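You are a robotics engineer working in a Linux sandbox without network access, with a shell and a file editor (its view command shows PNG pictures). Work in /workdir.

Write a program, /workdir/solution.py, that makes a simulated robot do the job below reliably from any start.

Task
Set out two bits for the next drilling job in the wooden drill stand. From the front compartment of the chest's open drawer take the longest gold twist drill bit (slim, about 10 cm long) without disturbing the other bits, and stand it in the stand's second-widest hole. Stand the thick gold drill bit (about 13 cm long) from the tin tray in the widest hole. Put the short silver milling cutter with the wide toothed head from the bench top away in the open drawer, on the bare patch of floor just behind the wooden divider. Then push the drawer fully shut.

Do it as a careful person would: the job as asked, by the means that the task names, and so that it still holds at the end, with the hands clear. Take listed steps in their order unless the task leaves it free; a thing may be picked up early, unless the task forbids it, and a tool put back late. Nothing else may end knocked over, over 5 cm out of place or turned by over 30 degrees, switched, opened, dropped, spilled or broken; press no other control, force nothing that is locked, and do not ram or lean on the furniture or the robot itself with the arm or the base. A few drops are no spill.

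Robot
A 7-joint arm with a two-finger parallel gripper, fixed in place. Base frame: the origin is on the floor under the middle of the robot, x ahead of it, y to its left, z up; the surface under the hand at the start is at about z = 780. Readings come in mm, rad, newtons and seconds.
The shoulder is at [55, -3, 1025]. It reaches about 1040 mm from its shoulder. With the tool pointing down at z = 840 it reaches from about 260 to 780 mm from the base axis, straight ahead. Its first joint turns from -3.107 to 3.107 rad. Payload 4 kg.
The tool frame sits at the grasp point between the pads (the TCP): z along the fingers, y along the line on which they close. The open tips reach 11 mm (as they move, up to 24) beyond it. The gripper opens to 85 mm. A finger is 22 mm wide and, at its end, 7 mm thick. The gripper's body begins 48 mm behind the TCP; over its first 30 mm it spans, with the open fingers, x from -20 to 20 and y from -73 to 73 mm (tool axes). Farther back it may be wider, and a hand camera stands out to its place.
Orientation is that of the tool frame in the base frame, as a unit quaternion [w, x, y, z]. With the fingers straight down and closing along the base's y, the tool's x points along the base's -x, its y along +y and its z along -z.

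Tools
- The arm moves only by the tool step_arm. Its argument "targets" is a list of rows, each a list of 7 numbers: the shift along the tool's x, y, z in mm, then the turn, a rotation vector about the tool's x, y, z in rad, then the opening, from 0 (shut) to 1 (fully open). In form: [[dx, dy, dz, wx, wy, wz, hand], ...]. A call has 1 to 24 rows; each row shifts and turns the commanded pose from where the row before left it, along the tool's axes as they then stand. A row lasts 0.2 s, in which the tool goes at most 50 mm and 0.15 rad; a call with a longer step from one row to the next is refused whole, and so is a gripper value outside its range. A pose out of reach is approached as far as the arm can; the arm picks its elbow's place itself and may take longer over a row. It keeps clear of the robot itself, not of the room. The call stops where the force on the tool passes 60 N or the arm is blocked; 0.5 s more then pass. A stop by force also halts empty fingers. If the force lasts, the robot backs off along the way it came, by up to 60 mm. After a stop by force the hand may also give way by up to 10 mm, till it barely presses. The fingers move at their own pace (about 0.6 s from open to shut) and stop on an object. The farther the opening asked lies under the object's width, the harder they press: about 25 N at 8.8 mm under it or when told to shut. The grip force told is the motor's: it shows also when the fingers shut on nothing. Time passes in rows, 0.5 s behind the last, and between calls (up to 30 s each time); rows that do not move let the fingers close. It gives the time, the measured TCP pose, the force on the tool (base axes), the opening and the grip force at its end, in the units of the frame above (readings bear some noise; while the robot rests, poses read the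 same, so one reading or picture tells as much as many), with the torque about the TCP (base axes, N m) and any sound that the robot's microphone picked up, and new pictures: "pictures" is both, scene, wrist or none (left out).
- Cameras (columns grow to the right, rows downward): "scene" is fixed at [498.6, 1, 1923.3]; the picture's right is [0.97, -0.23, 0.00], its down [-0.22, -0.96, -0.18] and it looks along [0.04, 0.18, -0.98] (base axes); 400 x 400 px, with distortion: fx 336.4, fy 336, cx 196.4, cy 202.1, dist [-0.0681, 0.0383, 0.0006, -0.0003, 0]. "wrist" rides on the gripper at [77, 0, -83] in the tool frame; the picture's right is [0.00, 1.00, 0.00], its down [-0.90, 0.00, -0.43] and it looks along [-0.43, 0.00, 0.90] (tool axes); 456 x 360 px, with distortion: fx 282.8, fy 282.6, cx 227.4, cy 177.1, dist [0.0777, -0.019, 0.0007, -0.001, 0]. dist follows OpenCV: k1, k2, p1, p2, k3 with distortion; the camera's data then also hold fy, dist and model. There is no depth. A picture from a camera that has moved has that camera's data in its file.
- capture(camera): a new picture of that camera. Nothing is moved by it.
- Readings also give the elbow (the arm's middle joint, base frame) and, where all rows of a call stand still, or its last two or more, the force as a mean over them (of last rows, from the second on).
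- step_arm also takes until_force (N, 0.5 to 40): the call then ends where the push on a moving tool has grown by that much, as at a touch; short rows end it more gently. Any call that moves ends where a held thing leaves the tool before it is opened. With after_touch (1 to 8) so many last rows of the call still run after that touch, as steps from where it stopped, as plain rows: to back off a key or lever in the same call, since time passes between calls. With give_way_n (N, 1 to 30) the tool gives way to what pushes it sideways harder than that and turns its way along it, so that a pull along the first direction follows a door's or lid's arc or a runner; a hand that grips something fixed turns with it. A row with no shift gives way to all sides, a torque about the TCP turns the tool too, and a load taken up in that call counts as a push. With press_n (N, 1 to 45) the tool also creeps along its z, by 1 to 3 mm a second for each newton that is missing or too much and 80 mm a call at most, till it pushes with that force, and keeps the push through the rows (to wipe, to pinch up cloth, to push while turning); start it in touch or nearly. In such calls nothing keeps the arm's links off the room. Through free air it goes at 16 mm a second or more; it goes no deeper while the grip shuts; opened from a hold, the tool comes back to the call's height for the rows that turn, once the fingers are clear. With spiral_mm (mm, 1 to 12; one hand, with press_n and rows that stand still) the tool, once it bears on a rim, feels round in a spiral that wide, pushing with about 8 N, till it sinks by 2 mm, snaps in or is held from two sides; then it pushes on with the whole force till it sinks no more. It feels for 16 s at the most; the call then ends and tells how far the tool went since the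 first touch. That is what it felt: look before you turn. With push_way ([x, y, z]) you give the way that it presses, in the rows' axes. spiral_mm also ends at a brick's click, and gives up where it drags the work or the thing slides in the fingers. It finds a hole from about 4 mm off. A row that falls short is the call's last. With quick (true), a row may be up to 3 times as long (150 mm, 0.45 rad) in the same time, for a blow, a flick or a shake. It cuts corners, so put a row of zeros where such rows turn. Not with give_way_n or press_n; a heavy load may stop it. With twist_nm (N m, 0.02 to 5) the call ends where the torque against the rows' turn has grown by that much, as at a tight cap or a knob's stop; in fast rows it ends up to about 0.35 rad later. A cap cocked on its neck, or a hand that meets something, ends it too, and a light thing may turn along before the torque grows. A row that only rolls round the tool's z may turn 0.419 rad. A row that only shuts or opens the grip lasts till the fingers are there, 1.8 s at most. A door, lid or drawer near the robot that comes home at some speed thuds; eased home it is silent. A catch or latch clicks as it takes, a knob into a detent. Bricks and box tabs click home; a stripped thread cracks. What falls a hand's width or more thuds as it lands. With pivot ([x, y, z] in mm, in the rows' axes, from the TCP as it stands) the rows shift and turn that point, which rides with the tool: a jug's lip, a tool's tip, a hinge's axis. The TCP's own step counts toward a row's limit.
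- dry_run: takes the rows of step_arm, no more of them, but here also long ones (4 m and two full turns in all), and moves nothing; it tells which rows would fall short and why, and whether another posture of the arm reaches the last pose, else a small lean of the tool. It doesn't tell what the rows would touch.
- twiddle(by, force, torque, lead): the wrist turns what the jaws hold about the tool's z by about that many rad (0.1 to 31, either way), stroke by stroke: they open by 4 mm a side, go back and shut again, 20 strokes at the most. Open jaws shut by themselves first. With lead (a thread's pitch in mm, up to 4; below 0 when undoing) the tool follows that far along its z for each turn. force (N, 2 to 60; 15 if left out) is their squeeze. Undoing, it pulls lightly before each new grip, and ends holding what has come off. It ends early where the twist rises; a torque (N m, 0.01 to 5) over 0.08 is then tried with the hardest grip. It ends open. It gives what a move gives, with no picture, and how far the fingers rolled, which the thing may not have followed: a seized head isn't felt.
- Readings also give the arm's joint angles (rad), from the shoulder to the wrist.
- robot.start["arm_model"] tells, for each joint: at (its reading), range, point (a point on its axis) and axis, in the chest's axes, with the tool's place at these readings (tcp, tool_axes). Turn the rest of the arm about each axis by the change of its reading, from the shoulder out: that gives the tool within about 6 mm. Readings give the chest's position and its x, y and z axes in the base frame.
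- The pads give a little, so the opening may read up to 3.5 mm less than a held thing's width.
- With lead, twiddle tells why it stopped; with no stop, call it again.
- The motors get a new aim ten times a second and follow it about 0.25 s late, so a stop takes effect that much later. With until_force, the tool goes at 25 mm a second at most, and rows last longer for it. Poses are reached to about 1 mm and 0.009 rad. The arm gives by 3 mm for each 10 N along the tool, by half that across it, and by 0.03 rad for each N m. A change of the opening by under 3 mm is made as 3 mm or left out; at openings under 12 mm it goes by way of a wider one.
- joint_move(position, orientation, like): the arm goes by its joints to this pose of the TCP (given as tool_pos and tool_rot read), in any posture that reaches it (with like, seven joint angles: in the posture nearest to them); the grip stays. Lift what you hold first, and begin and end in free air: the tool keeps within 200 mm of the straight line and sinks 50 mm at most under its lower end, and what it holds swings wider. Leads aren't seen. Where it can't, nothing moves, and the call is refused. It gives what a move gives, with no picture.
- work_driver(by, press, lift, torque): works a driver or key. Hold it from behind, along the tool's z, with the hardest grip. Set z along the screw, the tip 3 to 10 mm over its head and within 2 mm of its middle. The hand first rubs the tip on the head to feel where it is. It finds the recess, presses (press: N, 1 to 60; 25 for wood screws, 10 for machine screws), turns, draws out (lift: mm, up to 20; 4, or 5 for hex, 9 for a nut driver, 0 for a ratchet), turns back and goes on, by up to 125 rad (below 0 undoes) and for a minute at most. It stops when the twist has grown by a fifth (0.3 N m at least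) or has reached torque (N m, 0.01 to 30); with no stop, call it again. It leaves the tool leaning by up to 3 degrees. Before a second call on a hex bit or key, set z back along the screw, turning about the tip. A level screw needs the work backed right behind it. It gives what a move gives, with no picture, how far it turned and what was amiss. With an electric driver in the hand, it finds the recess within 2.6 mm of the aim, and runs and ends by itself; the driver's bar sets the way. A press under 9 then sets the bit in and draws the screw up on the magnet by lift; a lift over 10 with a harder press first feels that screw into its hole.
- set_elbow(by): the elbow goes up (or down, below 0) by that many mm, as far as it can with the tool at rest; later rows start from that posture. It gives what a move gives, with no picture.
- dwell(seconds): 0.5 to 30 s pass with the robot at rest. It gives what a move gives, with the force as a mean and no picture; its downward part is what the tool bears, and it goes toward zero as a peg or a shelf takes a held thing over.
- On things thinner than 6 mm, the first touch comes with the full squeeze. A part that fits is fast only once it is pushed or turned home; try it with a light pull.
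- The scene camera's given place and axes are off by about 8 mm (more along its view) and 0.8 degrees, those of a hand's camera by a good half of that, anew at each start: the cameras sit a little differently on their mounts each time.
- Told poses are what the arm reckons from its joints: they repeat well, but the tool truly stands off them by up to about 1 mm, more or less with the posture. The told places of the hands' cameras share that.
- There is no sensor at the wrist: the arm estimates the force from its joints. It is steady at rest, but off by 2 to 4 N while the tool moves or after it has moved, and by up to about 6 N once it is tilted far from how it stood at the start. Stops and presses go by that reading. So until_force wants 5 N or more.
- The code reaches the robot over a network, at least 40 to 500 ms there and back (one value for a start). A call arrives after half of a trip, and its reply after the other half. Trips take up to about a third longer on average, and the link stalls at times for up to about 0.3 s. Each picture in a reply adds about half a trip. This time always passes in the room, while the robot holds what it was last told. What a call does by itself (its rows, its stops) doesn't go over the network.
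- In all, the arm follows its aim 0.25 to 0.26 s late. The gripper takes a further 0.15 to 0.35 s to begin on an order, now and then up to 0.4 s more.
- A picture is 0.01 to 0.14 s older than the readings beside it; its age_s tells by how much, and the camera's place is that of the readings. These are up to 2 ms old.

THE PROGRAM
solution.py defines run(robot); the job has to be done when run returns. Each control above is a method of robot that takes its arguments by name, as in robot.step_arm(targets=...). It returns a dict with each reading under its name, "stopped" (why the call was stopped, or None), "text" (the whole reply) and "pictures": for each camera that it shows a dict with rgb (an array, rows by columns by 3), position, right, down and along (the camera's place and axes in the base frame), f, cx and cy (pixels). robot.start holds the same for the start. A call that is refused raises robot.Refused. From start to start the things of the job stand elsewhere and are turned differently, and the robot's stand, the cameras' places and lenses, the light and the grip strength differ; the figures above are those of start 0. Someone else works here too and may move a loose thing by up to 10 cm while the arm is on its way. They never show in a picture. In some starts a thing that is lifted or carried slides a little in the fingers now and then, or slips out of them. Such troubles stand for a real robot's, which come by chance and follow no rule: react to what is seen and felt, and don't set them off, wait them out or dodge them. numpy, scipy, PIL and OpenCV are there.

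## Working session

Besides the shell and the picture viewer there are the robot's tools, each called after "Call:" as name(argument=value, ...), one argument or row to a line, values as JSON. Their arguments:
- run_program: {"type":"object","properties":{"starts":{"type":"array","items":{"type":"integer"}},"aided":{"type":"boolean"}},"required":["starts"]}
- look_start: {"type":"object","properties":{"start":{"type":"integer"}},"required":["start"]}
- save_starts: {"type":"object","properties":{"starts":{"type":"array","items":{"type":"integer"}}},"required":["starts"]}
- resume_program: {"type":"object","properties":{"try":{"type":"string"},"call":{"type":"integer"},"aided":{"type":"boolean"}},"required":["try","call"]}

Start 0 reads:
time: 0.0
tool_pos: [375.2, 31.4, 1195.8]
tool_rot: [-0.001, 0.001, 1.0, 0.001]
ft_force: [0.0, 0.0, 0.0]
wrist_torque: [0.0, 0.0, 0.0]
opening: 85.2
gripper_force: 0.1
joint angles: [-1.026, 0.417, -1.758, 1.332, 0.426, 1.864, 2.524]
elbow: [134.1, -148.1, 1412.0]
chest position: [-0.1, -0.1, 1024.8]
chest axes: [[1.0, -0.0002, 0.0], [0.0002, 1.0, 0.0], [0.0, 0.0, 1.0]]
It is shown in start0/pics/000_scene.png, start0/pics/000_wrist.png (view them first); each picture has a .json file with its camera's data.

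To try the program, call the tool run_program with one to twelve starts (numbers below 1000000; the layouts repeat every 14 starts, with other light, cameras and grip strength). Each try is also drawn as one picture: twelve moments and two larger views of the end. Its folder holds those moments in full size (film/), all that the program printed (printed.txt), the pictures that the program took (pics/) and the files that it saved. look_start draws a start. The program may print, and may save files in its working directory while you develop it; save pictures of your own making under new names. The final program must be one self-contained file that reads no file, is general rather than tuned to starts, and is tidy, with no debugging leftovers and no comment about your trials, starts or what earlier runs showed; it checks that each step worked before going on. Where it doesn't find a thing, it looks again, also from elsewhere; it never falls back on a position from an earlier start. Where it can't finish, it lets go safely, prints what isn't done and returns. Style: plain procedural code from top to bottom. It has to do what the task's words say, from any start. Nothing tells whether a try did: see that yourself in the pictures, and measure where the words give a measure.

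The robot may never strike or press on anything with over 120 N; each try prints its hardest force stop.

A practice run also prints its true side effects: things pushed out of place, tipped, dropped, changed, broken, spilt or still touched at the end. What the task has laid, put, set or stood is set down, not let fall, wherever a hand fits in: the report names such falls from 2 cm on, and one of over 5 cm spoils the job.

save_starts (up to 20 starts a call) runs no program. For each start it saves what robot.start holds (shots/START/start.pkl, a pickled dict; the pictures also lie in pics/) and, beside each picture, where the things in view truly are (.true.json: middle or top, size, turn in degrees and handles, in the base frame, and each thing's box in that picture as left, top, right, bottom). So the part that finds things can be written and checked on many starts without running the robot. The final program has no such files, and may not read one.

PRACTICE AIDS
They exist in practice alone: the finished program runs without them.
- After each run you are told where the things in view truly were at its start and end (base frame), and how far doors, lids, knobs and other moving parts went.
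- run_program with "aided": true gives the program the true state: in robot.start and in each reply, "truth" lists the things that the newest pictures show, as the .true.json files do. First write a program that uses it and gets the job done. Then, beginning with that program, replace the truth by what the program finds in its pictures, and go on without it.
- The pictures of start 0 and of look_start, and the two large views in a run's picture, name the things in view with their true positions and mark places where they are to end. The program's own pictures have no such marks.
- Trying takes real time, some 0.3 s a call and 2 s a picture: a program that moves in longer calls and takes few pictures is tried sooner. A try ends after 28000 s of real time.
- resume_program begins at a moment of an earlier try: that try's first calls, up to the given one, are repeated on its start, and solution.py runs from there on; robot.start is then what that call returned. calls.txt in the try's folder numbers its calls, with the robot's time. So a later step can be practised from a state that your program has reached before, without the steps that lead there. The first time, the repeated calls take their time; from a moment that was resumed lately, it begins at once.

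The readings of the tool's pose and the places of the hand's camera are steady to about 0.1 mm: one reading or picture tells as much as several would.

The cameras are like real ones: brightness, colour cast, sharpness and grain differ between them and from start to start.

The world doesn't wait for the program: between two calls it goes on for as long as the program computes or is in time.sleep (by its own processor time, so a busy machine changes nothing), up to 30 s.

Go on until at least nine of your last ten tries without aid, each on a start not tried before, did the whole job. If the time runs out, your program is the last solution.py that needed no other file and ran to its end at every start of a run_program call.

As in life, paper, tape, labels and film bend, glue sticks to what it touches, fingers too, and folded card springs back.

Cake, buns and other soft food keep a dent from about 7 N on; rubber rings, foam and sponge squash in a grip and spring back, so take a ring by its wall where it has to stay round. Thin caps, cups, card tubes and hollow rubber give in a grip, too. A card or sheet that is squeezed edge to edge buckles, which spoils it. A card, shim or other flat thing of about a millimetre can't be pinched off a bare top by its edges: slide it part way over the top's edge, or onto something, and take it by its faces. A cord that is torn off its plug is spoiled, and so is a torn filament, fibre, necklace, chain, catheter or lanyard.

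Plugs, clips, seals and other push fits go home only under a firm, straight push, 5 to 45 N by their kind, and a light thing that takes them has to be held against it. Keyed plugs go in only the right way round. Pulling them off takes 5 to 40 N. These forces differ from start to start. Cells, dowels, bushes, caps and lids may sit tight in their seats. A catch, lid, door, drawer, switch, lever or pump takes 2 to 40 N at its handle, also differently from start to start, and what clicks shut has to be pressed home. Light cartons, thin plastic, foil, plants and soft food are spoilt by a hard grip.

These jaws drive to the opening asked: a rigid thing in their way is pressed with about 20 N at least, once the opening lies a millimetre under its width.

```bash
cd /workdir; ls -laR . | head -50; cat start0/pics/*.json; nproc; free -g; python3 -c "import cv2, scipy, numpy; print(cv2.__version__, scipy.__version__, numpy.__version__)"
```

```text
.:
total 16
drwxr-xr-x  4 agent agent 4096 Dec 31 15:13 .
drwxr-xr-x 22 root  root  4096 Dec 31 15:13 ..
drwxr-xr-x  2 agent agent 4096 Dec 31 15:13 pics
drwxr-xr-x  3 agent agent 4096 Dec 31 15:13 start0

./pics:
total 8
drwxr-xr-x 2 agent agent 4096 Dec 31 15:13 .
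drwxr-xr-x 4 agent agent 4096 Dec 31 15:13 ..

./start0:
total 12
drwxr-xr-x 3 agent agent 4096 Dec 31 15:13 .
drwxr-xr-x 4 agent agent 4096 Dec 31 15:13 ..
drwxr-xr-x 2 agent agent 4096 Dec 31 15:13 pics

./start0/pics:
total 488
drwxr-xr-x 2 agent agent   4096 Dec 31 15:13 .
drwxr-xr-x 3 agent agent   4096 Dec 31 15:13 ..
-rw-r--r-- 1 agent agent    273 Jan  1  1970 000_scene.json
-rw-r--r-- 1 agent agent 257116 Jan  1  1970 000_scene.png
-rw-r--r-- 1 agent agent    269 Jan  1  1970 000_wrist.json
-rw-r--r-- 1 agent agent 221335 Jan  1  1970 000_wrist.png
{"position": [498.6, 1.0, 1923.3], "right": [0.9743, -0.2253, 0.0], "down": [-0.2216, -0.9581, -0.1814], "along": [0.0409, 0.1767, -0.9834], "f": 336.4, "cx": 196.4, "cy": 202.1, "fy": 336.0, "dist": [-0.0681, 0.0383, 0.0006, -0.0003, 0], "model": "radial", "age_s": 0.107}{"position": [299.8, 31.5, 1278.8], "right": [0.0003, 1.0, 0.0022], "down": [0.9033, -0.0012, 0.4289], "along": [0.4289, 0.0018, -0.9033], "f": 282.8, "cx": 227.4, "cy": 177.1, "fy": 282.6, "dist": [0.0777, -0.019, 0.0007, -0.001, 0], "model": "radial", "age_s": 0.098}2
               total        used        free      shared  buff/cache   available
Mem:               3           0           3           0           0           3
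Swap:              0           0           0
4.12.0 1.16.1 2.3.5
```

View /workdir/start0/pics/000_scene.png

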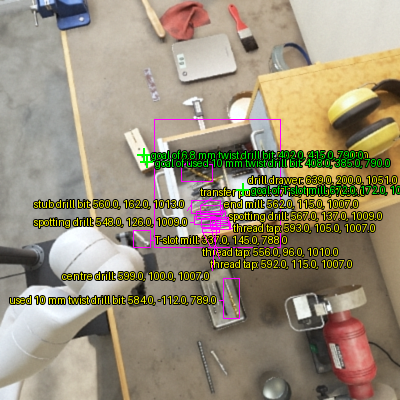

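View /workdir/start0/pics/000_wrist.png

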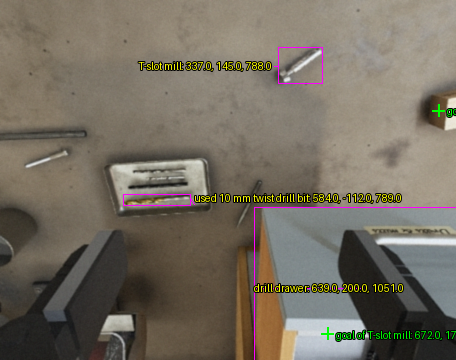

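Call:
save_starts(
  starts=[0,1,2,3,4,5,6,7,8,9,10,11,12,13],
)

```text
shots/0: start.pkl, pics/000_scene.true.json, pics/000_wrist.true.json
shots/1: start.pkl, pics/000_scene.true.json, pics/000_wrist.true.json
shots/2: start.pkl, pics/000_scene.true.json, pics/000_wrist.true.json
shots/3: start.pkl, pics/000_scene.true.json, pics/000_wrist.true.json
shots/4: start.pkl, pics/000_scene.true.json, pics/000_wrist.true.json
shots/5: start.pkl, pics/000_scene.true.json, pics/000_wrist.true.json
shots/6: start.pkl, pics/000_scene.true.json, pics/000_wrist.true.json
shots/7: start.pkl, pics/000_scene.true.json, pics/000_wrist.true.json
shots/8: start.pkl, pics/000_scene.true.json, pics/000_wrist.true.json
shots/9: start.pkl, pics/000_scene.true.json, pics/000_wrist.true.json
shots/10: start.pkl, pics/000_scene.true.json, pics/000_wrist.true.json
shots/11: start.pkl, pics/000_scene.true.json, pics/000_wrist.true.json
shots/12: start.pkl, pics/000_scene.true.json, pics/000_wrist.true.json
shots/13: start.pkl, pics/000_scene.true.json, pics/000_wrist.true.json
```

```bash
cd /workdir; ls -R shots/0; cat shots/0/pics/000_scene.true.json; echo; cat shots/0/pics/000_wrist.true.json; echo; python3 -c "
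import pickle
d=pickle.load(open('shots/0/start.pkl','rb'))
for k,v in d.items():
    if k=='pictures':
        for c,p in v.items():
            print(c,{a:(b if a!='rgb' else b.shape) for a,b in p.items()})
    else: print(k,v)
"; pip list 2>/dev/null
```

```text
shots/0:
pics
start.pkl

shots/0/pics:
000_scene.json
000_scene.png
000_scene.true.json
000_wrist.json
000_wrist.png
000_wrist.true.json
{"time_s": 0.0, "things": [{"name": "6.8 mm twist drill bit", "centre": [556.0, 261.0, 1015.0], "size": [95.0, 7.0, 7.0], "yaw": -42.0, "tilt": 40, "foot_top_z": [1008.0, 1022.0], "box": [181, 164, 212, 181]}, {"name": "8 mm hole of the drill stand", "top": [402.0, 415.0, 790.0], "size": [8.0, 8.0], "yaw": -77.0}, {"name": "used 10 mm twist drill bit", "centre": [584.0, -112.0, 789.0], "size": [133.0, 10.0, 10.0], "yaw": -84.0, "tilt": 0, "foot_top_z": [784.0, 794.0], "box": [223, 278, 239, 318]}, {"name": "10 mm hole of the drill stand", "top": [408.0, 385.0, 790.0], "size": [10.0, 10.0], "yaw": -77.0}, {"name": "T-slot mill", "centre": [337.0, 145.0, 788.0], "size": [68.0, 20.0, 20.0], "yaw": -55.0, "tilt": 4, "foot_top_z": [776.0, 801.0], "box": [133, 230, 150, 247]}, {"name": "drill drawer back compartment", "top": [672.0, 172.0, 1005.0], "size": [84.0, 68.0], "yaw": -90.0}, {"name": "drill drawer", "centre": [639.0, 200.0, 1051.0], "handles": [[447.0, 200.0, 1086.0]], "moves": "slides", "axis": [-1.0, 0.0, 0.0], "now": 232.0, "shut_open": [0.0, 285.0], "box": [154, 119, 280, 247]}, {"name": "thread tap", "centre": [556.0, 96.0, 1010.0], "size": [48.0, 4.0, 5.0], "yaw": -4.0, "tilt": 25, "foot_top_z": [1004.0, 1015.0], "box": [202, 228, 219, 232]}, {"name": "spotting drill", "centre": [548.0, 126.0, 1009.0], "size": [60.0, 9.0, 9.0], "yaw": 4.0, "tilt": 0, "foot_top_z":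 [1005.0, 1014.0], "box": [194, 216, 215, 224]}, {"name": "end mill", "centre": [562.0, 115.0, 1007.0], "size": [54.0, 4.0, 5.0], "yaw": 8.0, "tilt": 0, "foot_top_z": [1005.0, 1010.0], "box": [201, 218, 220, 227]}, {"name": "spotting drill", "centre": [567.0, 137.0, 1009.0], "size": [80.0, 8.0, 8.0], "yaw": -1.0, "tilt": 0, "foot_top_z": [1005.0, 1013.0], "box": [196, 211, 225, 219]}, {"name": "stub drill bit", "centre": [560.0, 162.0, 1013.0], "size": [85.0, 12.0, 12.0], "yaw": 7.0, "tilt": 3, "foot_top_z": [1006.0, 1020.0], "box": [191, 200, 220, 213]}, {"name": "thread tap", "centre": [593.0, 105.0, 1007.0], "size": [65.0, 4.0, 5.0], "yaw": 9.0, "tilt": 0, "foot_top_z": [1005.0, 1009.0], "box": [212, 221, 229, 229]}, {"name": "transfer punch", "centre": [571.0, 151.0, 1006.0], "size": [65.0, 3.0, 3.0], "yaw": -171.0, "tilt": 1, "foot_top_z": [1005.0, 1008.0], "box": [200, 205, 222, 214]}, {"name": "thread tap", "centre": [592.0, 115.0, 1007.0], "size": [67.0, 5.0, 5.0], "yaw": 9.0, "tilt": 0, "foot_top_z": [1005.0, 1010.0], "box": [210, 217, 228, 225]}, {"name": "centre drill", "centre": [599.0, 100.0, 1007.0], "size": [54.0, 5.0, 5.0], "yaw": 5.0, "tilt": 2, "foot_top_z": [1005.0, 1010.0], "box": [216, 223, 230, 229]}]}
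{"time_s": 0.0, "things": [{"name": "6.8 mm twist drill bit", "centre": [556.0, 261.0, 1015.0], "size": [95.0, 7.0, 7.0], "yaw": -42.0, "tilt": 40, "foot_top_z": [1008.0, 1022.0]}, {"name": "8 mm hole of the drill stand", "top": [402.0, 415.0, 790.0], "size": [8.0, 8.0], "yaw": -77.0}, {"name": "used 10 mm twist drill bit", "centre": [584.0, -112.0, 789.0], "size": [133.0, 10.0, 10.0], "yaw": -84.0, "tilt": 0, "foot_top_z": [784.0, 794.0], "box": [123, 194, 190, 205]}, {"name": "10 mm hole of the drill stand", "top": [408.0, 385.0, 790.0], "size": [10.0, 10.0], "yaw": -77.0}, {"name": "T-slot mill", "centre": [337.0, 145.0, 788.0], "size": [68.0, 20.0, 20.0], "yaw": -55.0, "tilt": 4, "foot_top_z": [776.0, 801.0], "box": [278, 47, 322, 83]}, {"name": "drill drawer back compartment", "top": [672.0, 172.0, 1005.0], "size": [84.0, 68.0], "yaw": -90.0}, {"name": "drill drawer", "centre": [639.0, 200.0, 1051.0], "handles": [[447.0, 200.0, 1086.0]], "moves": "slides", "axis": [-1.0, 0.0, 0.0], "now": 232.0, "shut_open": [0.0, 285.0], "box": [254, 207, 467, 366]}, {"name": "thread tap", "centre": [556.0, 96.0, 1010.0], "size": [48.0, 4.0, 5.0], "yaw": -4.0, "tilt": 25, "foot_top_z": [1004.0, 1015.0]}, {"name": "spotting drill", "centre": [548.0, 126.0, 1009.0], "size": [60.0, 9.0, 9.0], "yaw": 4.0, "tilt": 0, "foot_top_z": [1005.0, 1014.0]}, {"name": "end mill", "centre": [562.0, 115.0, 1007.0], "size": [54.0, 4.0, 5.0], "yaw": 8.0, "tilt": 0, "foot_top_z": [1005.0, 1010.0]}, {"name": "spotting drill", "centre": [567.0, 137.0, 1009.0], "size": [80.0, 8.0, 8.0], "yaw": -1.0, "tilt": 0, "foot_top_z": [1005.0, 1013.0]}, {"name": "stub drill bit", "centre": [560.0, 162.0, 1013.0], "size": [85.0, 12.0, 12.0], "yaw": 7.0, "tilt": 3, "foot_top_z": [1006.0, 1020.0]}, {"name": "thread tap",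 "centre": [593.0, 105.0, 1007.0], "size": [65.0, 4.0, 5.0], "yaw": 9.0, "tilt": 0, "foot_top_z": [1005.0, 1009.0]}, {"name": "transfer punch", "centre": [571.0, 151.0, 1006.0], "size": [65.0, 3.0, 3.0], "yaw": -171.0, "tilt": 1, "foot_top_z": [1005.0, 1008.0]}, {"name": "thread tap", "centre": [592.0, 115.0, 1007.0], "size": [67.0, 5.0, 5.0], "yaw": 9.0, "tilt": 0, "foot_top_z": [1005.0, 1010.0]}, {"name": "centre drill", "centre": [599.0, 100.0, 1007.0], "size": [54.0, 5.0, 5.0], "yaw": 5.0, "tilt": 2, "foot_top_z": [1005.0, 1010.0]}]}
stopped None
text time: 0.0
tool_pos: [375.2, 31.4, 1195.8]
tool_rot: [-0.001, 0.001, 1.0, 0.001]
ft_force: [0.0, 0.0, 0.0]
wrist_torque: [0.0, 0.0, 0.0]
opening: 85.2
gripper_force: 0.1
joint angles: [-1.026, 0.417, -1.758, 1.332, 0.426, 1.864, 2.524]
elbow: [134.1, -148.1, 1412.0]
chest position: [-0.1, -0.1, 1024.8]
chest axes: [[1.0, -0.0002, 0.0], [0.0002, 1.0, 0.0], [0.0, 0.0, 1.0]]
time 0.0
tool_pos [375.2, 31.4, 1195.8]
tool_rot [-0.001, 0.001, 1.0, 0.001]
ft_force [0.0, 0.0, 0.0]
wrist_torque [0.0, 0.0, 0.0]
opening 85.2
gripper_force 0.1
joint angles [-1.026, 0.417, -1.758, 1.332, 0.426, 1.864, 2.524]
elbow [134.1, -148.1, 1412.0]
chest position [-0.1, -0.1, 1024.8]
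chest axes [[1.0, -0.0002, 0.0], [0.0002, 1.0, 0.0], [0.0, 0.0, 1.0]]
scene {'position': array([4.9860e+02, 1.0000e+00, 1.9233e+03]), 'right': array([ 0.9743, -0.2253,  0.    ]), 'down': array([-0.2216, -0.9581, -0.1814]), 'along': array([ 0.0409,  0.1767, -0.9834]), 'f': 336.4, 'cx': 196.4, 'cy': 202.1, 'fy': 336.0, 'dist': array([-0.0681,  0.0383,  0.0006, -0.0003,  0.    ]), 'model': 'radial', 'age_s': 0.107, 'rgb': (400, 400, 3)}
wrist {'position': array([ 299.8,   31.5, 1278.8]), 'right': array([3.0e-04, 1.0e+00, 2.2e-03]), 'down': array([ 0.9033, -0.0012,  0.4289]), 'along': array([ 0.4289,  0.0018, -0.9033]), 'f': 282.8, 'cx': 227.4, 'cy': 177.1, 'fy': 282.6, 'dist': array([ 0.0777, -0.019 ,  0.0007, -0.001 ,  0.    ]), 'model': 'radial', 'age_s': 0.098, 'rgb': (360, 456, 3)}
arm_model {'at': [-1.02625, 0.41748, -1.75667, 1.33204, 0.42621, 1.86436, 2.5234], 'range': [[-3.05433, 3.05433], [-2.19911, 2.19911], [-3.05433, 3.05433], [0.03491, 2.53073], [-3.05433, 3.05433], [-2.04204, 2.04204], [-3.05433, 3.05433]], 'point': [[60.0, 0.0, -128.4], [55.4, -2.8, 0.0], [94.1, -79.0, 192.3], [134.3, -147.7, 387.2], [293.2, -28.1, 449.9], [375.9, 30.6, 480.5], [375.5, 31.1, 313.1]], 'axis': [[0.0, 0.0, 1.0], [0.8554, 0.5181, 0.0], [-0.21, 0.3468, -0.9141], [-0.6235, 0.6727, 0.3984], [-0.7814, -0.5531, -0.289], [-0.5785, 0.8157, 0.0029], [0.002, -0.0021, 1.0]], 'slides': [False, False, False, False, False, False, False], 'tcp': [375.2, 31.4, 171.0], 'tool_axes': [[-1.0, 0.0014, 0.002], [0.0014, 1.0, 0.0021], [-0.002, 0.0021, -1.0]]}
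```

```bash
cd /workdir; cat > tab.py <<'E'
import json,pickle,sys
for s in range(14):
    d=pickle.load(open(f'shots/{s}/start.pkl','rb'))
    print('== start',s,d['tool_pos'],d['tool_rot'],d['chest position'],d['joint angles'], 'scenecam',d['pictures']['scene']['position'],d['pictures']['scene']['along'],d['pictures']['scene']['f'],d['pictures']['scene']['rgb'].shape,d['pictures']['wrist']['f'],d['pictures']['wrist']['rgb'].shape)
    t={}
    for c in('scene','wrist'):
        for i,th in enumerate(json.load(open(f'shots/{s}/pics/000_{c}.true.json'))['things']):
            t[(th['name'],str(th.get('centre',th.get('top'))))]=th
    for k,th in t.items():
        print('   ',{a:b for a,b in th.items() if a!='box'}.values().__repr__()[13:-2])
E
python3 tab.py
python3 -c "
import cv2,numpy as np
for g,ss in enumerate([range(0,6),range(6,12),range(12,14)]):
    ims=[cv2.resize(cv2.imread(f'shots/{s}/pics/000_scene.png'),(640,640),interpolation=cv2.INTER_CUBIC) for s in ss]
    while len(ims)<6: ims.append(ims[0]*0)
    cv2.imwrite(f'/tmp/m{g}.png',np.vstack([np.hstack(ims[:3]),np.hstack(ims[3:])]))
"
```

```text
== start 0 [375.2, 31.4, 1195.8] [-0.001, 0.001, 1.0, 0.001] [-0.1, -0.1, 1024.8] [-1.026, 0.417, -1.758, 1.332, 0.426, 1.864, 2.524] scenecam [4.9860e+02 1.0000e+00 1.9233e+03] [ 0.0409  0.1767 -0.9834] 336.4 (400, 400, 3) 282.8 (360, 456, 3)
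    '6.8 mm twist drill bit', [556.0, 261.0, 1015.0], [95.0, 7.0, 7.0], -42.0, 40, [1008.0, 1022.0]
    '8 mm hole of the drill stand', [402.0, 415.0, 790.0], [8.0, 8.0], -77.0
    'used 10 mm twist drill bit', [584.0, -112.0, 789.0], [133.0, 10.0, 10.0], -84.0, 0, [784.0, 794.0]
    '10 mm hole of the drill stand', [408.0, 385.0, 790.0], [10.0, 10.0], -77.0
    'T-slot mill', [337.0, 145.0, 788.0], [68.0, 20.0, 20.0], -55.0, 4, [776.0, 801.0]
    'drill drawer back compartment', [672.0, 172.0, 1005.0], [84.0, 68.0], -90.0
    'drill drawer', [639.0, 200.0, 1051.0], [[447.0, 200.0, 1086.0]], 'slides', [-1.0, 0.0, 0.0], 232.0, [0.0, 285.0]
    'thread tap', [556.0, 96.0, 1010.0], [48.0, 4.0, 5.0], -4.0, 25, [1004.0, 1015.0]
    'spotting drill', [548.0, 126.0, 1009.0], [60.0, 9.0, 9.0], 4.0, 0, [1005.0, 1014.0]
    'end mill', [562.0, 115.0, 1007.0], [54.0, 4.0, 5.0], 8.0, 0, [1005.0, 1010.0]
    'spotting drill', [567.0, 137.0, 1009.0], [80.0, 8.0, 8.0], -1.0, 0, [1005.0, 1013.0]
    'stub drill bit', [560.0, 162.0, 1013.0], [85.0, 12.0, 12.0], 7.0, 3, [1006.0, 1020.0]
    'thread tap', [593.0, 105.0, 1007.0], [65.0, 4.0, 5.0], 9.0, 0, [1005.0, 1009.0]
    'transfer punch', [571.0, 151.0, 1006.0], [65.0, 3.0, 3.0], -171.0, 1, [1005.0, 1008.0]
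    'thread tap', [592.0, 115.0, 1007.0], [67.0, 5.0, 5.0], 9.0, 0, [1005.0, 1010.0]
    'centre drill', [599.0, 100.0, 1007.0], [54.0, 5.0, 5.0], 5.0, 2, [1005.0, 1010.0]
== start 1 [360.2, 107.6, 1196.0] [0.0, 0.001, 1.0, 0.0] [0.1, 0.1, 1024.9] [0.3, 0.026, -0.04, 1.353, 0.0, 1.763, 2.8] scenecam [ 501.8  285.3 1960.8] [-0.0477 -0.0194 -0.9987] 412.2 (400, 400, 3) 282.8 (360, 456, 3)
    '6.8 mm twist drill bit', [556.0, 311.0, 1015.0], [95.0, 7.0, 7.0], -42.0, 40, [1008.0, 1022.0]
    '8 mm hole of the drill stand', [380.0, 525.0, 790.0], [8.0, 8.0], 53.0
    'used 10 mm twist drill bit', [584.0, -62.0, 789.0], [133.0, 10.0, 10.0], -84.0, 0, [784.0, 794.0]
    '10 mm hole of the drill stand', [398.0, 549.0, 790.0], [10.0, 10.0], 53.0
    'T-slot mill', [371.0, 196.0, 788.0], [68.0, 20.0, 20.0], 75.0, 4, [776.0, 801.0]
    'drill drawer back compartment', [672.0, 222.0, 1005.0], [84.0, 68.0], -90.0
    'drill drawer', [639.0, 250.0, 1051.0], [[447.0, 250.0, 1086.0]], 'slides', [-1.0, 0.0, 0.0], 232.0, [0.0, 285.0]
    'steel dowel pin', [543.0, 134.0, 1008.0], [42.0, 7.0, 7.0], -3.0, 0, [1005.0, 1012.0]
    'centre finder', [547.0, 141.0, 1007.0], [42.0, 4.0, 5.0], -7.0, 1, [1005.0, 1010.0]
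    'spotting drill', [548.0, 176.0, 1009.0], [60.0, 9.0, 9.0], 4.0, 0, [1005.0, 1014.0]
    'thread tap', [556.0, 146.0, 1010.0], [48.0, 4.0, 5.0], -4.0, 25, [1004.0, 1015.0]
    'end mill', [562.0, 165.0, 1007.0], [54.0, 4.0, 5.0], 8.0, 0, [1005.0, 1010.0]
    'stub drill bit', [560.0, 212.0, 1013.0], [85.0, 12.0, 12.0], 7.0, 3, [1006.0, 1020.0]
    'spotting drill', [567.0, 187.0, 1009.0], [80.0, 8.0, 8.0], -1.0, 0, [1005.0, 1013.0]
    '3.5 mm twist drill bit', [545.0, 241.0, 1007.0], [44.0, 4.0, 4.0], 27.0, 1, [1005.0, 1009.0]
    '3 mm twist drill bit', [544.0, 245.0, 1009.0], [53.0, 3.0, 3.0], 11.0, 6, [1005.0, 1013.0]
== start 2 [369.4, -71.8, 1220.1] [0.0, 0.001, 1.0, 0.0] [0.1, -0.0, 1024.9] [0.049, 0.028, 0.295, 1.271, -0.009, 1.843, -2.897] scenecam [  -8.   769.6 2095.1] [ 0.3351 -0.4311 -0.8377] 498.0 (400, 400, 3) 282.8 (360, 456, 3)
    '6.8 mm twist drill bit', [556.0, 261.0, 1015.0], [95.0, 7.0, 7.0], -42.0, 40, [1008.0, 1022.0]
    '8 mm hole of the drill stand', [355.0, 482.0, 790.0], [8.0, 8.0], 128.0
    'used 10 mm twist drill bit', [584.0, -112.0, 789.0], [133.0, 10.0, 10.0], -84.0, 0, [784.0, 794.0]
    '10 mm hole of the drill stand', [336.0, 505.0, 790.0], [10.0, 10.0], 128.0
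    'T-slot mill', [412.0, 131.0, 788.0], [68.0, 20.0, 20.0], 137.0, 4, [776.0, 801.0]
    'drill drawer back compartment', [672.0, 172.0, 1005.0], [84.0, 68.0], -90.0
    'drill drawer', [639.0, 200.0, 1051.0], [[447.0, 200.0, 1086.0]], 'slides', [-1.0, 0.0, 0.0], 232.0, [0.0, 285.0]
    'countersink', [598.0, 87.0, 1008.0], [55.0, 6.0, 6.0], -1.0, 0, [1005.0, 1010.0]
    'thread tap', [593.0, 105.0, 1007.0], [65.0, 4.0, 5.0], 9.0, 0, [1005.0, 1009.0]
    'spotting drill', [567.0, 137.0, 1009.0], [80.0, 8.0, 8.0], -1.0, 0, [1005.0, 1013.0]
    'centre drill', [599.0, 100.0, 1007.0], [54.0, 5.0, 5.0], 5.0, 2, [1005.0, 1010.0]
    'thread tap', [592.0, 115.0, 1007.0], [67.0, 5.0, 5.0], 9.0, 0, [1005.0, 1010.0]
    'countersink', [598.0, 111.0, 1007.0], [56.0, 5.0, 5.0], 9.0, 0, [1005.0, 1010.0]
    'stub drill bit', [560.0, 162.0, 1013.0], [85.0, 12.0, 12.0], 7.0, 3, [1006.0, 1020.0]
    'wooden cap', [618.0, 112.0, 1017.0], [14.0, 14.0, 57.0], 34.0, 89, [1010.0, 1025.0]
    'countersink', [600.0, 125.0, 1007.0], [50.0, 5.0, 5.0], 7.0, 0, [1005.0, 1010.0]
== start 3 [317.6, 329.3, 1196.1] [0.001, -0.001, 1.0, 0.001] [0.1, 0.1, 1024.7] [0.911, 0.271, 0.01, 1.059, -0.002, 1.81, 2.241] scenecam [ 463.    86.4 1932.9] [ 0.0533  0.1357 -0.9893] 340.2 (400, 400, 3) 282.8 (360, 456, 3)
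    '6.8 mm twist drill bit', [556.0, 311.0, 1015.0], [95.0, 7.0, 7.0], -42.0, 40, [1008.0, 1022.0]
    '8 mm hole of the drill stand', [380.0, 470.0, 790.0], [8.0, 8.0], -90.0
    'used 10 mm twist drill bit', [584.0, -62.0, 789.0], [133.0, 10.0, 10.0], -84.0, 0, [784.0, 794.0]
    '10 mm hole of the drill stand', [380.0, 440.0, 790.0], [10.0, 10.0], -90.0
    'T-slot mill', [395.0, 179.0, 788.0], [68.0, 20.0, 20.0], 60.0, 4, [776.0, 801.0]
    'drill drawer back compartment', [672.0, 222.0, 1005.0], [84.0, 68.0], -90.0
    'drill drawer', [639.0, 250.0, 1051.0], [[447.0, 250.0, 1086.0]], 'slides', [-1.0, 0.0, 0.0], 232.0, [0.0, 285.0]
    '9 mm twist drill bit', [573.0, 339.0, 1015.0], [109.0, 9.0, 9.0], -22.0, 23, [1009.0, 1021.0]
    '3.5 mm twist drill bit', [566.0, 315.0, 1007.0], [83.0, 4.0, 4.0], 10.0, 0, [1005.0, 1009.0]
    '5.5 mm twist drill bit', [568.0, 334.0, 1008.0], [96.0, 6.0, 6.0], 9.0, 0, [1005.0, 1011.0]
    '3.5 mm twist drill bit', [566.0, 361.0, 1007.0], [73.0, 4.0, 4.0], 1.0, 11, [1005.0, 1009.0]
    '5 mm twist drill bit', [567.0, 357.0, 1007.0], [70.0, 5.0, 5.0], 1.0, 9, [1005.0, 1010.0]
    '3.5 mm twist drill bit', [566.0, 300.0, 1007.0], [62.0, 4.0, 4.0], 11.0, 11, [1005.0, 1009.0]
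    '5.5 mm twist drill bit', [570.0, 328.0, 1008.0], [110.0, 6.0, 6.0], 9.0, 39, [1004.0, 1012.0]
    '5.5 mm twist drill bit', [569.0, 350.0, 1008.0], [98.0, 6.0, 6.0], 4.0, 11, [1004.0, 1011.0]
    '4.5 mm twist drill bit', [568.0, 366.0, 1007.0], [79.0, 4.0, 5.0], 1.0, 0, [1005.0, 1009.0]
== start 4 [354.5, 125.2, 1237.1] [0.0, 0.0, 1.0, 0.0] [0.0, -0.2, 1024.8] [0.515, 0.049, 0.127, 1.194, -0.007, 1.899, 2.752] scenecam [  92.6  633.8 1760.3] [ 0.3763 -0.4735 -0.7964] 372.4 (400, 400, 3) 282.8 (360, 456, 3)
    '8 mm hole of the drill stand', [351.0, 463.0, 790.0], [8.0, 8.0], 173.0
    'used 10 mm twist drill bit', [584.0, -112.0, 789.0], [133.0, 10.0, 10.0], -84.0, 0, [784.0, 794.0]
    '10 mm hole of the drill stand', [321.0, 467.0, 790.0], [10.0, 10.0], 173.0
    'T-slot mill', [417.0, 162.0, 788.0], [68.0, 20.0, 20.0], -113.0, 4, [776.0, 801.0]
    'drill drawer back compartment', [672.0, 172.0, 1005.0], [84.0, 68.0], -90.0
    'drill drawer', [639.0, 200.0, 1051.0], [[447.0, 200.0, 1086.0]], 'slides', [-1.0, 0.0, 0.0], 232.0, [0.0, 285.0]
    'stub drill bit', [560.0, 162.0, 1013.0], [85.0, 12.0, 12.0], 7.0, 3, [1006.0, 1020.0]
    'spotting drill', [567.0, 137.0, 1009.0], [80.0, 8.0, 8.0], -1.0, 0, [1005.0, 1013.0]
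    'corner rounding mill', [568.0, 209.0, 1012.0], [84.0, 15.0, 15.0], 11.0, 0, [1005.0, 1020.0]
    'centre drill', [586.0, 146.0, 1008.0], [57.0, 7.0, 7.0], 2.0, 0, [1005.0, 1012.0]
    'thread tap', [592.0, 115.0, 1007.0], [67.0, 5.0, 5.0], 9.0, 0, [1005.0, 1010.0]
    'end mill', [580.0, 225.0, 1010.0], [91.0, 10.0, 10.0], 10.0, 6, [1004.0, 1015.0]
    'countersink', [600.0, 125.0, 1007.0], [50.0, 5.0, 5.0], 7.0, 0, [1005.0, 1010.0]
    'wooden cap', [618.0, 112.0, 1017.0], [14.0, 14.0, 57.0], 34.0, 89, [1010.0, 1025.0]
    'wooden tube', [618.0, 178.0, 1016.0], [14.0, 14.0, 99.0], 34.0, 89, [1008.0, 1024.0]
    'rusty lathe tool bit', [697.0, 104.0, 1009.0], [107.0, 8.0, 8.0], -3.0, 0, [1005.0, 1013.0]
== start 5 [372.6, -55.2, 1196.4] [0.001, -0.001, 1.0, 0.0] [-0.1, -0.1, 1024.8] [-2.208, -0.445, -1.265, 1.333, -0.452, 1.915, -2.33] scenecam [ 627.5 -377.3 1721. ] [-0.1306  0.592  -0.7953] 358.0 (400, 400, 3) 282.8 (360, 456, 3)
    '6.8 mm twist drill bit', [556.0, 311.0, 1015.0], [95.0, 7.0, 7.0], -42.0, 40, [1008.0, 1022.0]
    'used 10 mm twist drill bit', [584.0, -62.0, 789.0], [133.0, 10.0, 10.0], -84.0, 0, [784.0, 794.0]
    '10 mm hole of the drill stand', [338.0, 521.0, 790.0], [10.0, 10.0], 167.0
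    'T-slot mill', [355.0, 193.0, 788.0], [68.0, 20.0, 20.0], -115.0, 4, [776.0, 801.0]
    'drill drawer', [639.0, 250.0, 1051.0], [[447.0, 250.0, 1086.0]], 'slides', [-1.0, 0.0, 0.0], 232.0, [0.0, 285.0]
    'corner rounding mill', [568.0, 259.0, 1012.0], [84.0, 15.0, 15.0], 11.0, 0, [1005.0, 1020.0]
    'wooden tube', [618.0, 228.0, 1016.0], [14.0, 14.0, 99.0], 34.0, 89, [1008.0, 1024.0]
    '3 mm twist drill bit', [555.0, 283.0, 1006.0], [67.0, 3.0, 3.0], 11.0, 7, [1005.0, 1008.0]
    'end mill', [580.0, 275.0, 1010.0], [91.0, 10.0, 10.0], 10.0, 6, [1004.0, 1015.0]
    'used 6.5 mm twist drill bit', [522.0, -50.0, 787.0], [101.0, 6.0, 6.0], -88.0, 0, [784.0, 790.0]
    'left eye shield', [754.0, -123.0, 995.0], [[714.0, -123.0, 979.0]], 'turns', [0.0, 1.0, 0.0], [799.0, -123.0, 1014.0], -0.0, [0.0, 95.0]
    '4 mm twist drill bit', [536.0, -40.0, 786.0], [75.0, 4.0, 4.0], -87.0, 0, [784.0, 788.0]
    'used 8 mm twist drill bit', [553.0, -56.0, 788.0], [117.0, 8.0, 8.0], -86.0, 0, [784.0, 792.0]
    '3.5 mm twist drill bit', [566.0, 300.0, 1007.0], [62.0, 4.0, 4.0], 11.0, 11, [1005.0, 1009.0]
== start 6 [284.9, 245.4, 1227.6] [0.0, 0.0, 1.0, 0.0] [0.1, 0.0, 1024.8] [0.911, 0.075, 0.098, 1.197, -0.007, 1.871, 2.327] scenecam [ 471.1 -598.8 1635.9] [-0.0248  0.7184 -0.6952] 353.8 (400, 400, 3) 282.8 (360, 456, 3)
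    '6.8 mm twist drill bit', [556.0, 211.0, 1015.0], [95.0, 7.0, 7.0], -42.0, 40, [1008.0, 1022.0]
    '8 mm hole of the drill stand', [360.0, 418.0, 790.0], [8.0, 8.0], 169.0
    'used 10 mm twist drill bit', [584.0, -162.0, 789.0], [133.0, 10.0, 10.0], -84.0, 0, [784.0, 794.0]
    '10 mm hole of the drill stand', [330.0, 423.0, 790.0], [10.0, 10.0], 169.0
    'T-slot mill', [409.0, 100.0, 788.0], [68.0, 20.0, 20.0], 100.0, 4, [776.0, 801.0]
    'drill drawer', [639.0, 150.0, 1051.0], [[447.0, 150.0, 1086.0]], 'slides', [-1.0, 0.0, 0.0], 232.0, [0.0, 285.0]
    '9 mm twist drill bit', [573.0, 239.0, 1015.0], [109.0, 9.0, 9.0], -22.0, 23, [1009.0, 1021.0]
    '5.5 mm twist drill bit', [568.0, 234.0, 1008.0], [96.0, 6.0, 6.0], 9.0, 0, [1005.0, 1011.0]
    '3.5 mm twist drill bit', [566.0, 215.0, 1007.0], [83.0, 4.0, 4.0], 10.0, 0, [1005.0, 1009.0]
    '4.5 mm twist drill bit', [568.0, 266.0, 1007.0], [79.0, 4.0, 5.0], 1.0, 0, [1005.0, 1009.0]
    '5.5 mm twist drill bit', [569.0, 250.0, 1008.0], [98.0, 6.0, 6.0], 4.0, 11, [1004.0, 1011.0]
    '5.5 mm twist drill bit', [570.0, 228.0, 1008.0], [110.0, 6.0, 6.0], 9.0, 39, [1004.0, 1012.0]
    '3.5 mm twist drill bit', [566.0, 200.0, 1007.0], [62.0, 4.0, 4.0], 11.0, 11, [1005.0, 1009.0]
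    'centre drill', [597.0, 210.0, 1010.0], [60.0, 7.0, 7.0], 11.0, 36, [1003.0, 1016.0]
    '5 mm twist drill bit', [419.0, 406.0, 833.0], [86.0, 5.0, 5.0], 117.0, 90, [790.0, 876.0]
== start 7 [375.9, 27.1, 1236.7] [0.001, 0.0, 1.0, 0.001] [-0.0, 0.1, 1024.9] [1.995, -0.344, 1.354, 1.227, 0.365, 1.963, 2.634] scenecam [ -61.   685.5 2001.1] [ 0.428  -0.4564 -0.7801] 498.0 (400, 400, 3) 282.8 (360, 456, 3)
    '8 mm hole of the drill stand', [368.0, 350.0, 790.0], [8.0, 8.0], -90.0
    'used 10 mm twist drill bit', [584.0, -162.0, 789.0], [133.0, 10.0, 10.0], -84.0, 0, [784.0, 794.0]
    '10 mm hole of the drill stand', [368.0, 320.0, 790.0], [10.0, 10.0], -90.0
    'T-slot mill', [309.0, 73.0, 788.0], [68.0, 20.0, 20.0], 85.0, 4, [776.0, 801.0]
    'drill drawer back compartment', [672.0, 122.0, 1005.0], [84.0, 68.0], -90.0
    'drill drawer', [639.0, 150.0, 1051.0], [[447.0, 150.0, 1086.0]], 'slides', [-1.0, 0.0, 0.0], 232.0, [0.0, 285.0]
    'stub drill bit', [560.0, 112.0, 1013.0], [85.0, 12.0, 12.0], 7.0, 3, [1006.0, 1020.0]
    'spotting drill', [567.0, 87.0, 1009.0], [80.0, 8.0, 8.0], -1.0, 0, [1005.0, 1013.0]
    'thread tap', [592.0, 65.0, 1007.0], [67.0, 5.0, 5.0], 9.0, 0, [1005.0, 1010.0]
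    'centre drill', [586.0, 96.0, 1008.0], [57.0, 7.0, 7.0], 2.0, 0, [1005.0, 1012.0]
    'countersink', [598.0, 37.0, 1008.0], [55.0, 6.0, 6.0], -1.0, 0, [1005.0, 1010.0]
    'centre drill', [599.0, 50.0, 1007.0], [54.0, 5.0, 5.0], 5.0, 2, [1005.0, 1010.0]
    'corner rounding mill', [568.0, 159.0, 1012.0], [84.0, 15.0, 15.0], 11.0, 0, [1005.0, 1020.0]
    'countersink', [600.0, 75.0, 1007.0], [50.0, 5.0, 5.0], 7.0, 0, [1005.0, 1010.0]
    'wooden cap', [618.0, 62.0, 1017.0], [14.0, 14.0, 57.0], 34.0, 89, [1010.0, 1025.0]
    'end mill', [580.0, 175.0, 1010.0], [91.0, 10.0, 10.0], 10.0, 6, [1004.0, 1015.0]
== start 8 [398.5, 224.1, 1196.3] [0.001, -0.001, 1.0, 0.002] [0.1, -0.1, 1024.7] [0.506, 0.243, -0.108, 1.098, 0.024, 1.799, 2.539] scenecam [ 613.7 -655.1 2049.8] [-0.0817  0.5525 -0.8295] 498.0 (400, 400, 3) 282.8 (360, 456, 3)
    '6.8 mm twist drill bit', [606.0, 211.0, 1015.0], [95.0, 7.0, 7.0], -42.0, 40, [1008.0, 1022.0]
    '8 mm hole of the drill stand', [418.0, 384.0, 790.0], [8.0, 8.0], -150.0
    'used 10 mm twist drill bit', [634.0, -162.0, 789.0], [133.0, 10.0, 10.0], -84.0, 0, [784.0, 794.0]
    '10 mm hole of the drill stand', [392.0, 369.0, 790.0], [10.0, 10.0], -150.0
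    'T-slot mill', [422.0, 94.0, 788.0], [68.0, 20.0, 20.0], 25.0, 4, [776.0, 801.0]
    'drill drawer', [689.0, 150.0, 1051.0], [[497.0, 150.0, 1086.0]], 'slides', [-1.0, 0.0, 0.0], 232.0, [0.0, 285.0]
    '3 mm twist drill bit', [594.0, 145.0, 1009.0], [53.0, 3.0, 3.0], 11.0, 6, [1005.0, 1013.0]
    '9 mm twist drill bit', [623.0, 239.0, 1015.0], [109.0, 9.0, 9.0], -22.0, 23, [1009.0, 1021.0]
    '3.5 mm twist drill bit', [616.0, 215.0, 1007.0], [83.0, 4.0, 4.0], 10.0, 0, [1005.0, 1009.0]
    '3.5 mm twist drill bit', [616.0, 199.0, 1007.0], [62.0, 4.0, 4.0], 11.0, 11, [1005.0, 1009.0]
    '5.5 mm twist drill bit', [618.0, 234.0, 1008.0], [96.0, 6.0, 6.0], 9.0, 0, [1005.0, 1011.0]
    '5 mm twist drill bit', [617.0, 257.0, 1007.0], [70.0, 5.0, 5.0], 1.0, 9, [1005.0, 1010.0]
    '5.5 mm twist drill bit', [620.0, 228.0, 1008.0], [110.0, 6.0, 6.0], 9.0, 39, [1004.0, 1012.0]
    '5.5 mm twist drill bit', [619.0, 250.0, 1008.0], [98.0, 6.0, 6.0], 4.0, 11, [1004.0, 1011.0]
    '3.5 mm twist drill bit', [620.0, 219.0, 1007.0], [72.0, 4.0, 4.0], 9.0, 1, [1005.0, 1009.0]
    '4.5 mm twist drill bit', [618.0, 266.0, 1007.0], [79.0, 4.0, 5.0], 1.0, 0, [1005.0, 1009.0]
== start 9 [161.7, 339.5, 1218.7] [0.0, 0.001, 1.0, 0.0] [0.2, -0.0, 1024.8] [1.384, 0.122, 0.133, 1.173, -0.017, 1.848, 1.883] scenecam [ 559.3  215.5 1959.8] [-0.1222  0.0694 -0.9901] 457.6 (400, 400, 3) 282.8 (360, 456, 3)
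    '6.8 mm twist drill bit', [556.0, 311.0, 1015.0], [95.0, 7.0, 7.0], -42.0, 40, [1008.0, 1022.0]
    '8 mm hole of the drill stand', [398.0, 528.0, 790.0], [8.0, 8.0], 73.0
    'used 10 mm twist drill bit', [584.0, -62.0, 789.0], [133.0, 10.0, 10.0], -84.0, 0, [784.0, 794.0]
    '10 mm hole of the drill stand', [407.0, 556.0, 790.0], [10.0, 10.0], 73.0
    'T-slot mill', [393.0, 190.0, 788.0], [68.0, 20.0, 20.0], -23.0, 4, [776.0, 801.0]
    'drill drawer back compartment', [672.0, 222.0, 1005.0], [84.0, 68.0], -90.0
    'drill drawer', [639.0, 250.0, 1051.0], [[447.0, 250.0, 1086.0]], 'slides', [-1.0, 0.0, 0.0], 232.0, [0.0, 285.0]
    '3 mm twist drill bit', [544.0, 245.0, 1009.0], [53.0, 3.0, 3.0], 11.0, 6, [1005.0, 1013.0]
    '3.5 mm twist drill bit', [545.0, 241.0, 1007.0], [44.0, 4.0, 4.0], 27.0, 1, [1005.0, 1009.0]
== start 10 [367.4, 82.6, 1196.1] [0.001, 0.0, 1.0, 0.0] [0.1, -0.0, 1024.8] [2.171, -0.443, 1.244, 1.382, 0.442, 1.88, 2.325] scenecam [ 166.6 -802.5 1937.5] [ 0.2494  0.6545 -0.7138] 498.0 (400, 400, 3) 282.8 (360, 456, 3)
    '6.8 mm twist drill bit', [556.0, 161.0, 1015.0], [95.0, 7.0, 7.0], -42.0, 40, [1008.0, 1022.0]
    '8 mm hole of the drill stand', [380.0, 320.0, 790.0], [8.0, 8.0], -90.0
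    'used 10 mm twist drill bit', [584.0, -212.0, 789.0], [133.0, 10.0, 10.0], -84.0, 0, [784.0, 794.0]
    '10 mm hole of the drill stand', [380.0, 290.0, 790.0], [10.0, 10.0], -90.0
    'T-slot mill', [348.0, 51.0, 788.0], [68.0, 20.0, 20.0], -97.0, 4, [776.0, 801.0]
    'drill drawer', [639.0, 100.0, 1051.0], [[447.0, 100.0, 1086.0]], 'slides', [-1.0, 0.0, 0.0], 232.0, [0.0, 285.0]
    'corner rounding mill', [568.0, 109.0, 1012.0], [84.0, 15.0, 15.0], 11.0, 0, [1005.0, 1020.0]
    'end mill', [580.0, 125.0, 1010.0], [91.0, 10.0, 10.0], 10.0, 6, [1004.0, 1015.0]
    '5.5 mm twist drill bit', [570.0, 178.0, 1008.0], [110.0, 6.0, 6.0], 9.0, 39, [1004.0, 1012.0]
    '9 mm twist drill bit', [573.0, 189.0, 1015.0], [109.0, 9.0, 9.0], -22.0, 23, [1009.0, 1021.0]
    '5.5 mm twist drill bit', [569.0, 200.0, 1008.0], [98.0, 6.0, 6.0], 4.0, 11, [1004.0, 1011.0]
    'centre drill', [597.0, 160.0, 1010.0], [60.0, 7.0, 7.0], 11.0, 36, [1003.0, 1016.0]
    '4.5 mm twist drill bit', [568.0, 216.0, 1007.0], [79.0, 4.0, 5.0], 1.0, 0, [1005.0, 1009.0]
    'wooden tube', [618.0, 78.0, 1016.0], [14.0, 14.0, 99.0], 34.0, 89, [1008.0, 1024.0]
    'roughing end mill', [688.0, 129.0, 1010.0], [74.0, 10.0, 10.0], 1.0, 6, [1004.0, 1015.0]
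    'roughing end mill', [692.0, 150.0, 1010.0], [78.0, 10.0, 11.0], 1.0, 0, [1005.0, 1016.0]
== start 11 [331.3, -177.7, 1196.0] [0.0, 0.0, 1.0, 0.001] [-0.0, -0.1, 1024.8] [-0.077, 0.028, 0.534, 1.353, -0.016, 1.765, -2.534] scenecam [ 456.8  219.7 1928.5] [ 0.0804 -0.1465 -0.9859] 352.0 (400, 400, 3) 282.8 (360, 456, 3)
    '6.8 mm twist drill bit', [606.0, 211.0, 1015.0], [95.0, 7.0, 7.0], -42.0, 40, [1008.0, 1022.0]
    '8 mm hole of the drill stand', [430.0, 370.0, 790.0], [8.0, 8.0], -90.0
    'used 10 mm twist drill bit', [634.0, -162.0, 789.0], [133.0, 10.0, 10.0], -84.0, 0, [784.0, 794.0]
    '10 mm hole of the drill stand', [430.0, 340.0, 790.0], [10.0, 10.0], -90.0
    'T-slot mill', [480.0, 85.0, 788.0], [68.0, 20.0, 20.0], -121.0, 4, [776.0, 801.0]
    'drill drawer back compartment', [722.0, 122.0, 1005.0], [84.0, 68.0], -90.0
    'drill drawer', [689.0, 150.0, 1051.0], [[497.0, 150.0, 1086.0]], 'slides', [-1.0, 0.0, 0.0], 232.0, [0.0, 285.0]
    'steel dowel pin', [593.0, 35.0, 1008.0], [42.0, 7.0, 7.0], -3.0, 0, [1005.0, 1012.0]
    'centre finder', [597.0, 41.0, 1007.0], [42.0, 4.0, 5.0], -7.0, 1, [1005.0, 1010.0]
    'thread tap', [606.0, 46.0, 1010.0], [48.0, 4.0, 5.0], -4.0, 25, [1004.0, 1015.0]
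    'spotting drill', [598.0, 76.0, 1009.0], [60.0, 9.0, 9.0], 4.0, 0, [1005.0, 1014.0]
    'end mill', [612.0, 65.0, 1007.0], [54.0, 4.0, 5.0], 8.0, 0, [1005.0, 1010.0]
    'countersink', [648.0, 38.0, 1008.0], [55.0, 6.0, 6.0], -1.0, 0, [1005.0, 1010.0]
    'spotting drill', [617.0, 87.0, 1009.0], [80.0, 8.0, 8.0], -1.0, 0, [1005.0, 1013.0]
    'thread tap', [643.0, 55.0, 1007.0], [65.0, 4.0, 5.0], 9.0, 0, [1005.0, 1009.0]
    'centre drill', [649.0, 50.0, 1007.0], [54.0, 5.0, 5.0], 5.0, 2, [1005.0, 1010.0]
== start 12 [334.1, -173.0, 1222.3] [0.0, 0.0, 1.0, 0.0] [0.1, -0.0, 1024.6] [-0.051, 0.044, 0.559, 1.253, -0.024, 1.852, -2.539] scenecam [ 467.2   28.5 1969.6] [ 0.0397  0.1387 -0.9895] 405.4 (400, 400, 3) 282.8 (360, 456, 3)
    '6.8 mm twist drill bit', [606.0, 211.0, 1015.0], [95.0, 7.0, 7.0], -42.0, 40, [1008.0, 1022.0]
    '8 mm hole of the drill stand', [451.0, 445.0, 790.0], [8.0, 8.0], 80.0
    'used 10 mm twist drill bit', [634.0, -162.0, 789.0], [133.0, 10.0, 10.0], -84.0, 0, [784.0, 794.0]
    '10 mm hole of the drill stand', [456.0, 475.0, 790.0], [10.0, 10.0], 80.0
    'T-slot mill', [478.0, 109.0, 788.0], [68.0, 20.0, 20.0], 158.0, 4, [776.0, 801.0]
    'drill drawer back compartment', [722.0, 122.0, 1005.0], [84.0, 68.0], -90.0
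    'drill drawer', [689.0, 150.0, 1051.0], [[497.0, 150.0, 1086.0]], 'slides', [-1.0, 0.0, 0.0], 232.0, [0.0, 285.0]
    'steel dowel pin', [593.0, 34.0, 1008.0], [42.0, 7.0, 7.0], -3.0, 0, [1005.0, 1012.0]
    'centre finder', [597.0, 41.0, 1007.0], [42.0, 4.0, 5.0], -7.0, 1, [1005.0, 1010.0]
    'thread tap', [606.0, 46.0, 1010.0], [48.0, 4.0, 5.0], -4.0, 25, [1004.0, 1015.0]
    'spotting drill', [598.0, 76.0, 1009.0], [60.0, 9.0, 9.0], 4.0, 0, [1005.0, 1014.0]
    'end mill', [612.0, 65.0, 1007.0], [54.0, 4.0, 5.0], 8.0, 0, [1005.0, 1010.0]
    'thread tap', [646.0, 33.0, 1007.0], [58.0, 4.0, 4.0], -1.0, 0, [1005.0, 1008.0]
    'countersink', [648.0, 37.0, 1008.0], [55.0, 6.0, 6.0], -1.0, 0, [1005.0, 1010.0]
    'thread tap', [644.0, 42.0, 1007.0], [64.0, 4.0, 4.0], -2.0, 2, [1005.0, 1009.0]
    'spotting drill', [617.0, 87.0, 1009.0], [80.0, 8.0, 8.0], -1.0, 0, [1005.0, 1013.0]
== start 13 [230.3, 297.3, 1196.3] [0.0, 0.0, 1.0, 0.0] [-0.0, 0.1, 1024.8] [1.1, 0.08, 0.059, 1.293, -0.005, 1.768, 2.1] scenecam [ 556.3  369.8 1946.2] [-0.0714 -0.1008 -0.9923] 429.0 (400, 400, 3) 282.8 (360, 456, 3)
    '6.8 mm twist drill bit', [606.0, 311.0, 1015.0], [95.0, 7.0, 7.0], -42.0, 40, [1008.0, 1022.0]
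    '8 mm hole of the drill stand', [434.0, 515.0, 790.0], [8.0, 8.0], 63.0
    'used 10 mm twist drill bit', [634.0, -62.0, 789.0], [133.0, 10.0, 10.0], -84.0, 0, [784.0, 794.0]
    '10 mm hole of the drill stand', [447.0, 541.0, 790.0], [10.0, 10.0], 63.0
    'T-slot mill', [412.0, 208.0, 788.0], [68.0, 20.0, 20.0], -23.0, 4, [776.0, 801.0]
    'drill drawer back compartment', [722.0, 222.0, 1005.0], [84.0, 68.0], -90.0
    'drill drawer', [689.0, 250.0, 1051.0], [[497.0, 250.0, 1086.0]], 'slides', [-1.0, 0.0, 0.0], 232.0, [0.0, 285.0]
    '3 mm twist drill bit', [594.0, 245.0, 1009.0], [53.0, 3.0, 3.0], 11.0, 6, [1005.0, 1013.0]
    '3 mm twist drill bit', [605.0, 283.0, 1006.0], [67.0, 3.0, 3.0], 11.0, 7, [1005.0, 1008.0]
    '4 mm twist drill bit', [608.0, 236.0, 1010.0], [66.0, 4.0, 4.0], 22.0, 19, [1006.0, 1013.0]
    '4 mm twist drill bit', [393.0, 434.0, 827.0], [75.0, 4.0, 4.0], -118.0, 90, [790.0, 865.0]
    'stub drill bit', [610.0, 212.0, 1013.0], [85.0, 12.0, 12.0], 7.0, 3, [1006.0, 1020.0]
    'spotting drill', [598.0, 176.0, 1009.0], [60.0, 9.0, 9.0], 4.0, 0, [1005.0, 1014.0]
    '3.5 mm twist drill bit', [616.0, 299.0, 1007.0], [62.0, 4.0, 4.0], 11.0, 11, [1005.0, 1009.0]
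    '3.5 mm twist drill bit', [616.0, 315.0, 1007.0], [83.0, 4.0, 4.0], 10.0, 0, [1005.0, 1009.0]
    '3 mm twist drill bit', [617.0, 282.0, 1006.0], [66.0, 3.0, 3.0], 11.0, 3, [1005.0, 1008.0]
```

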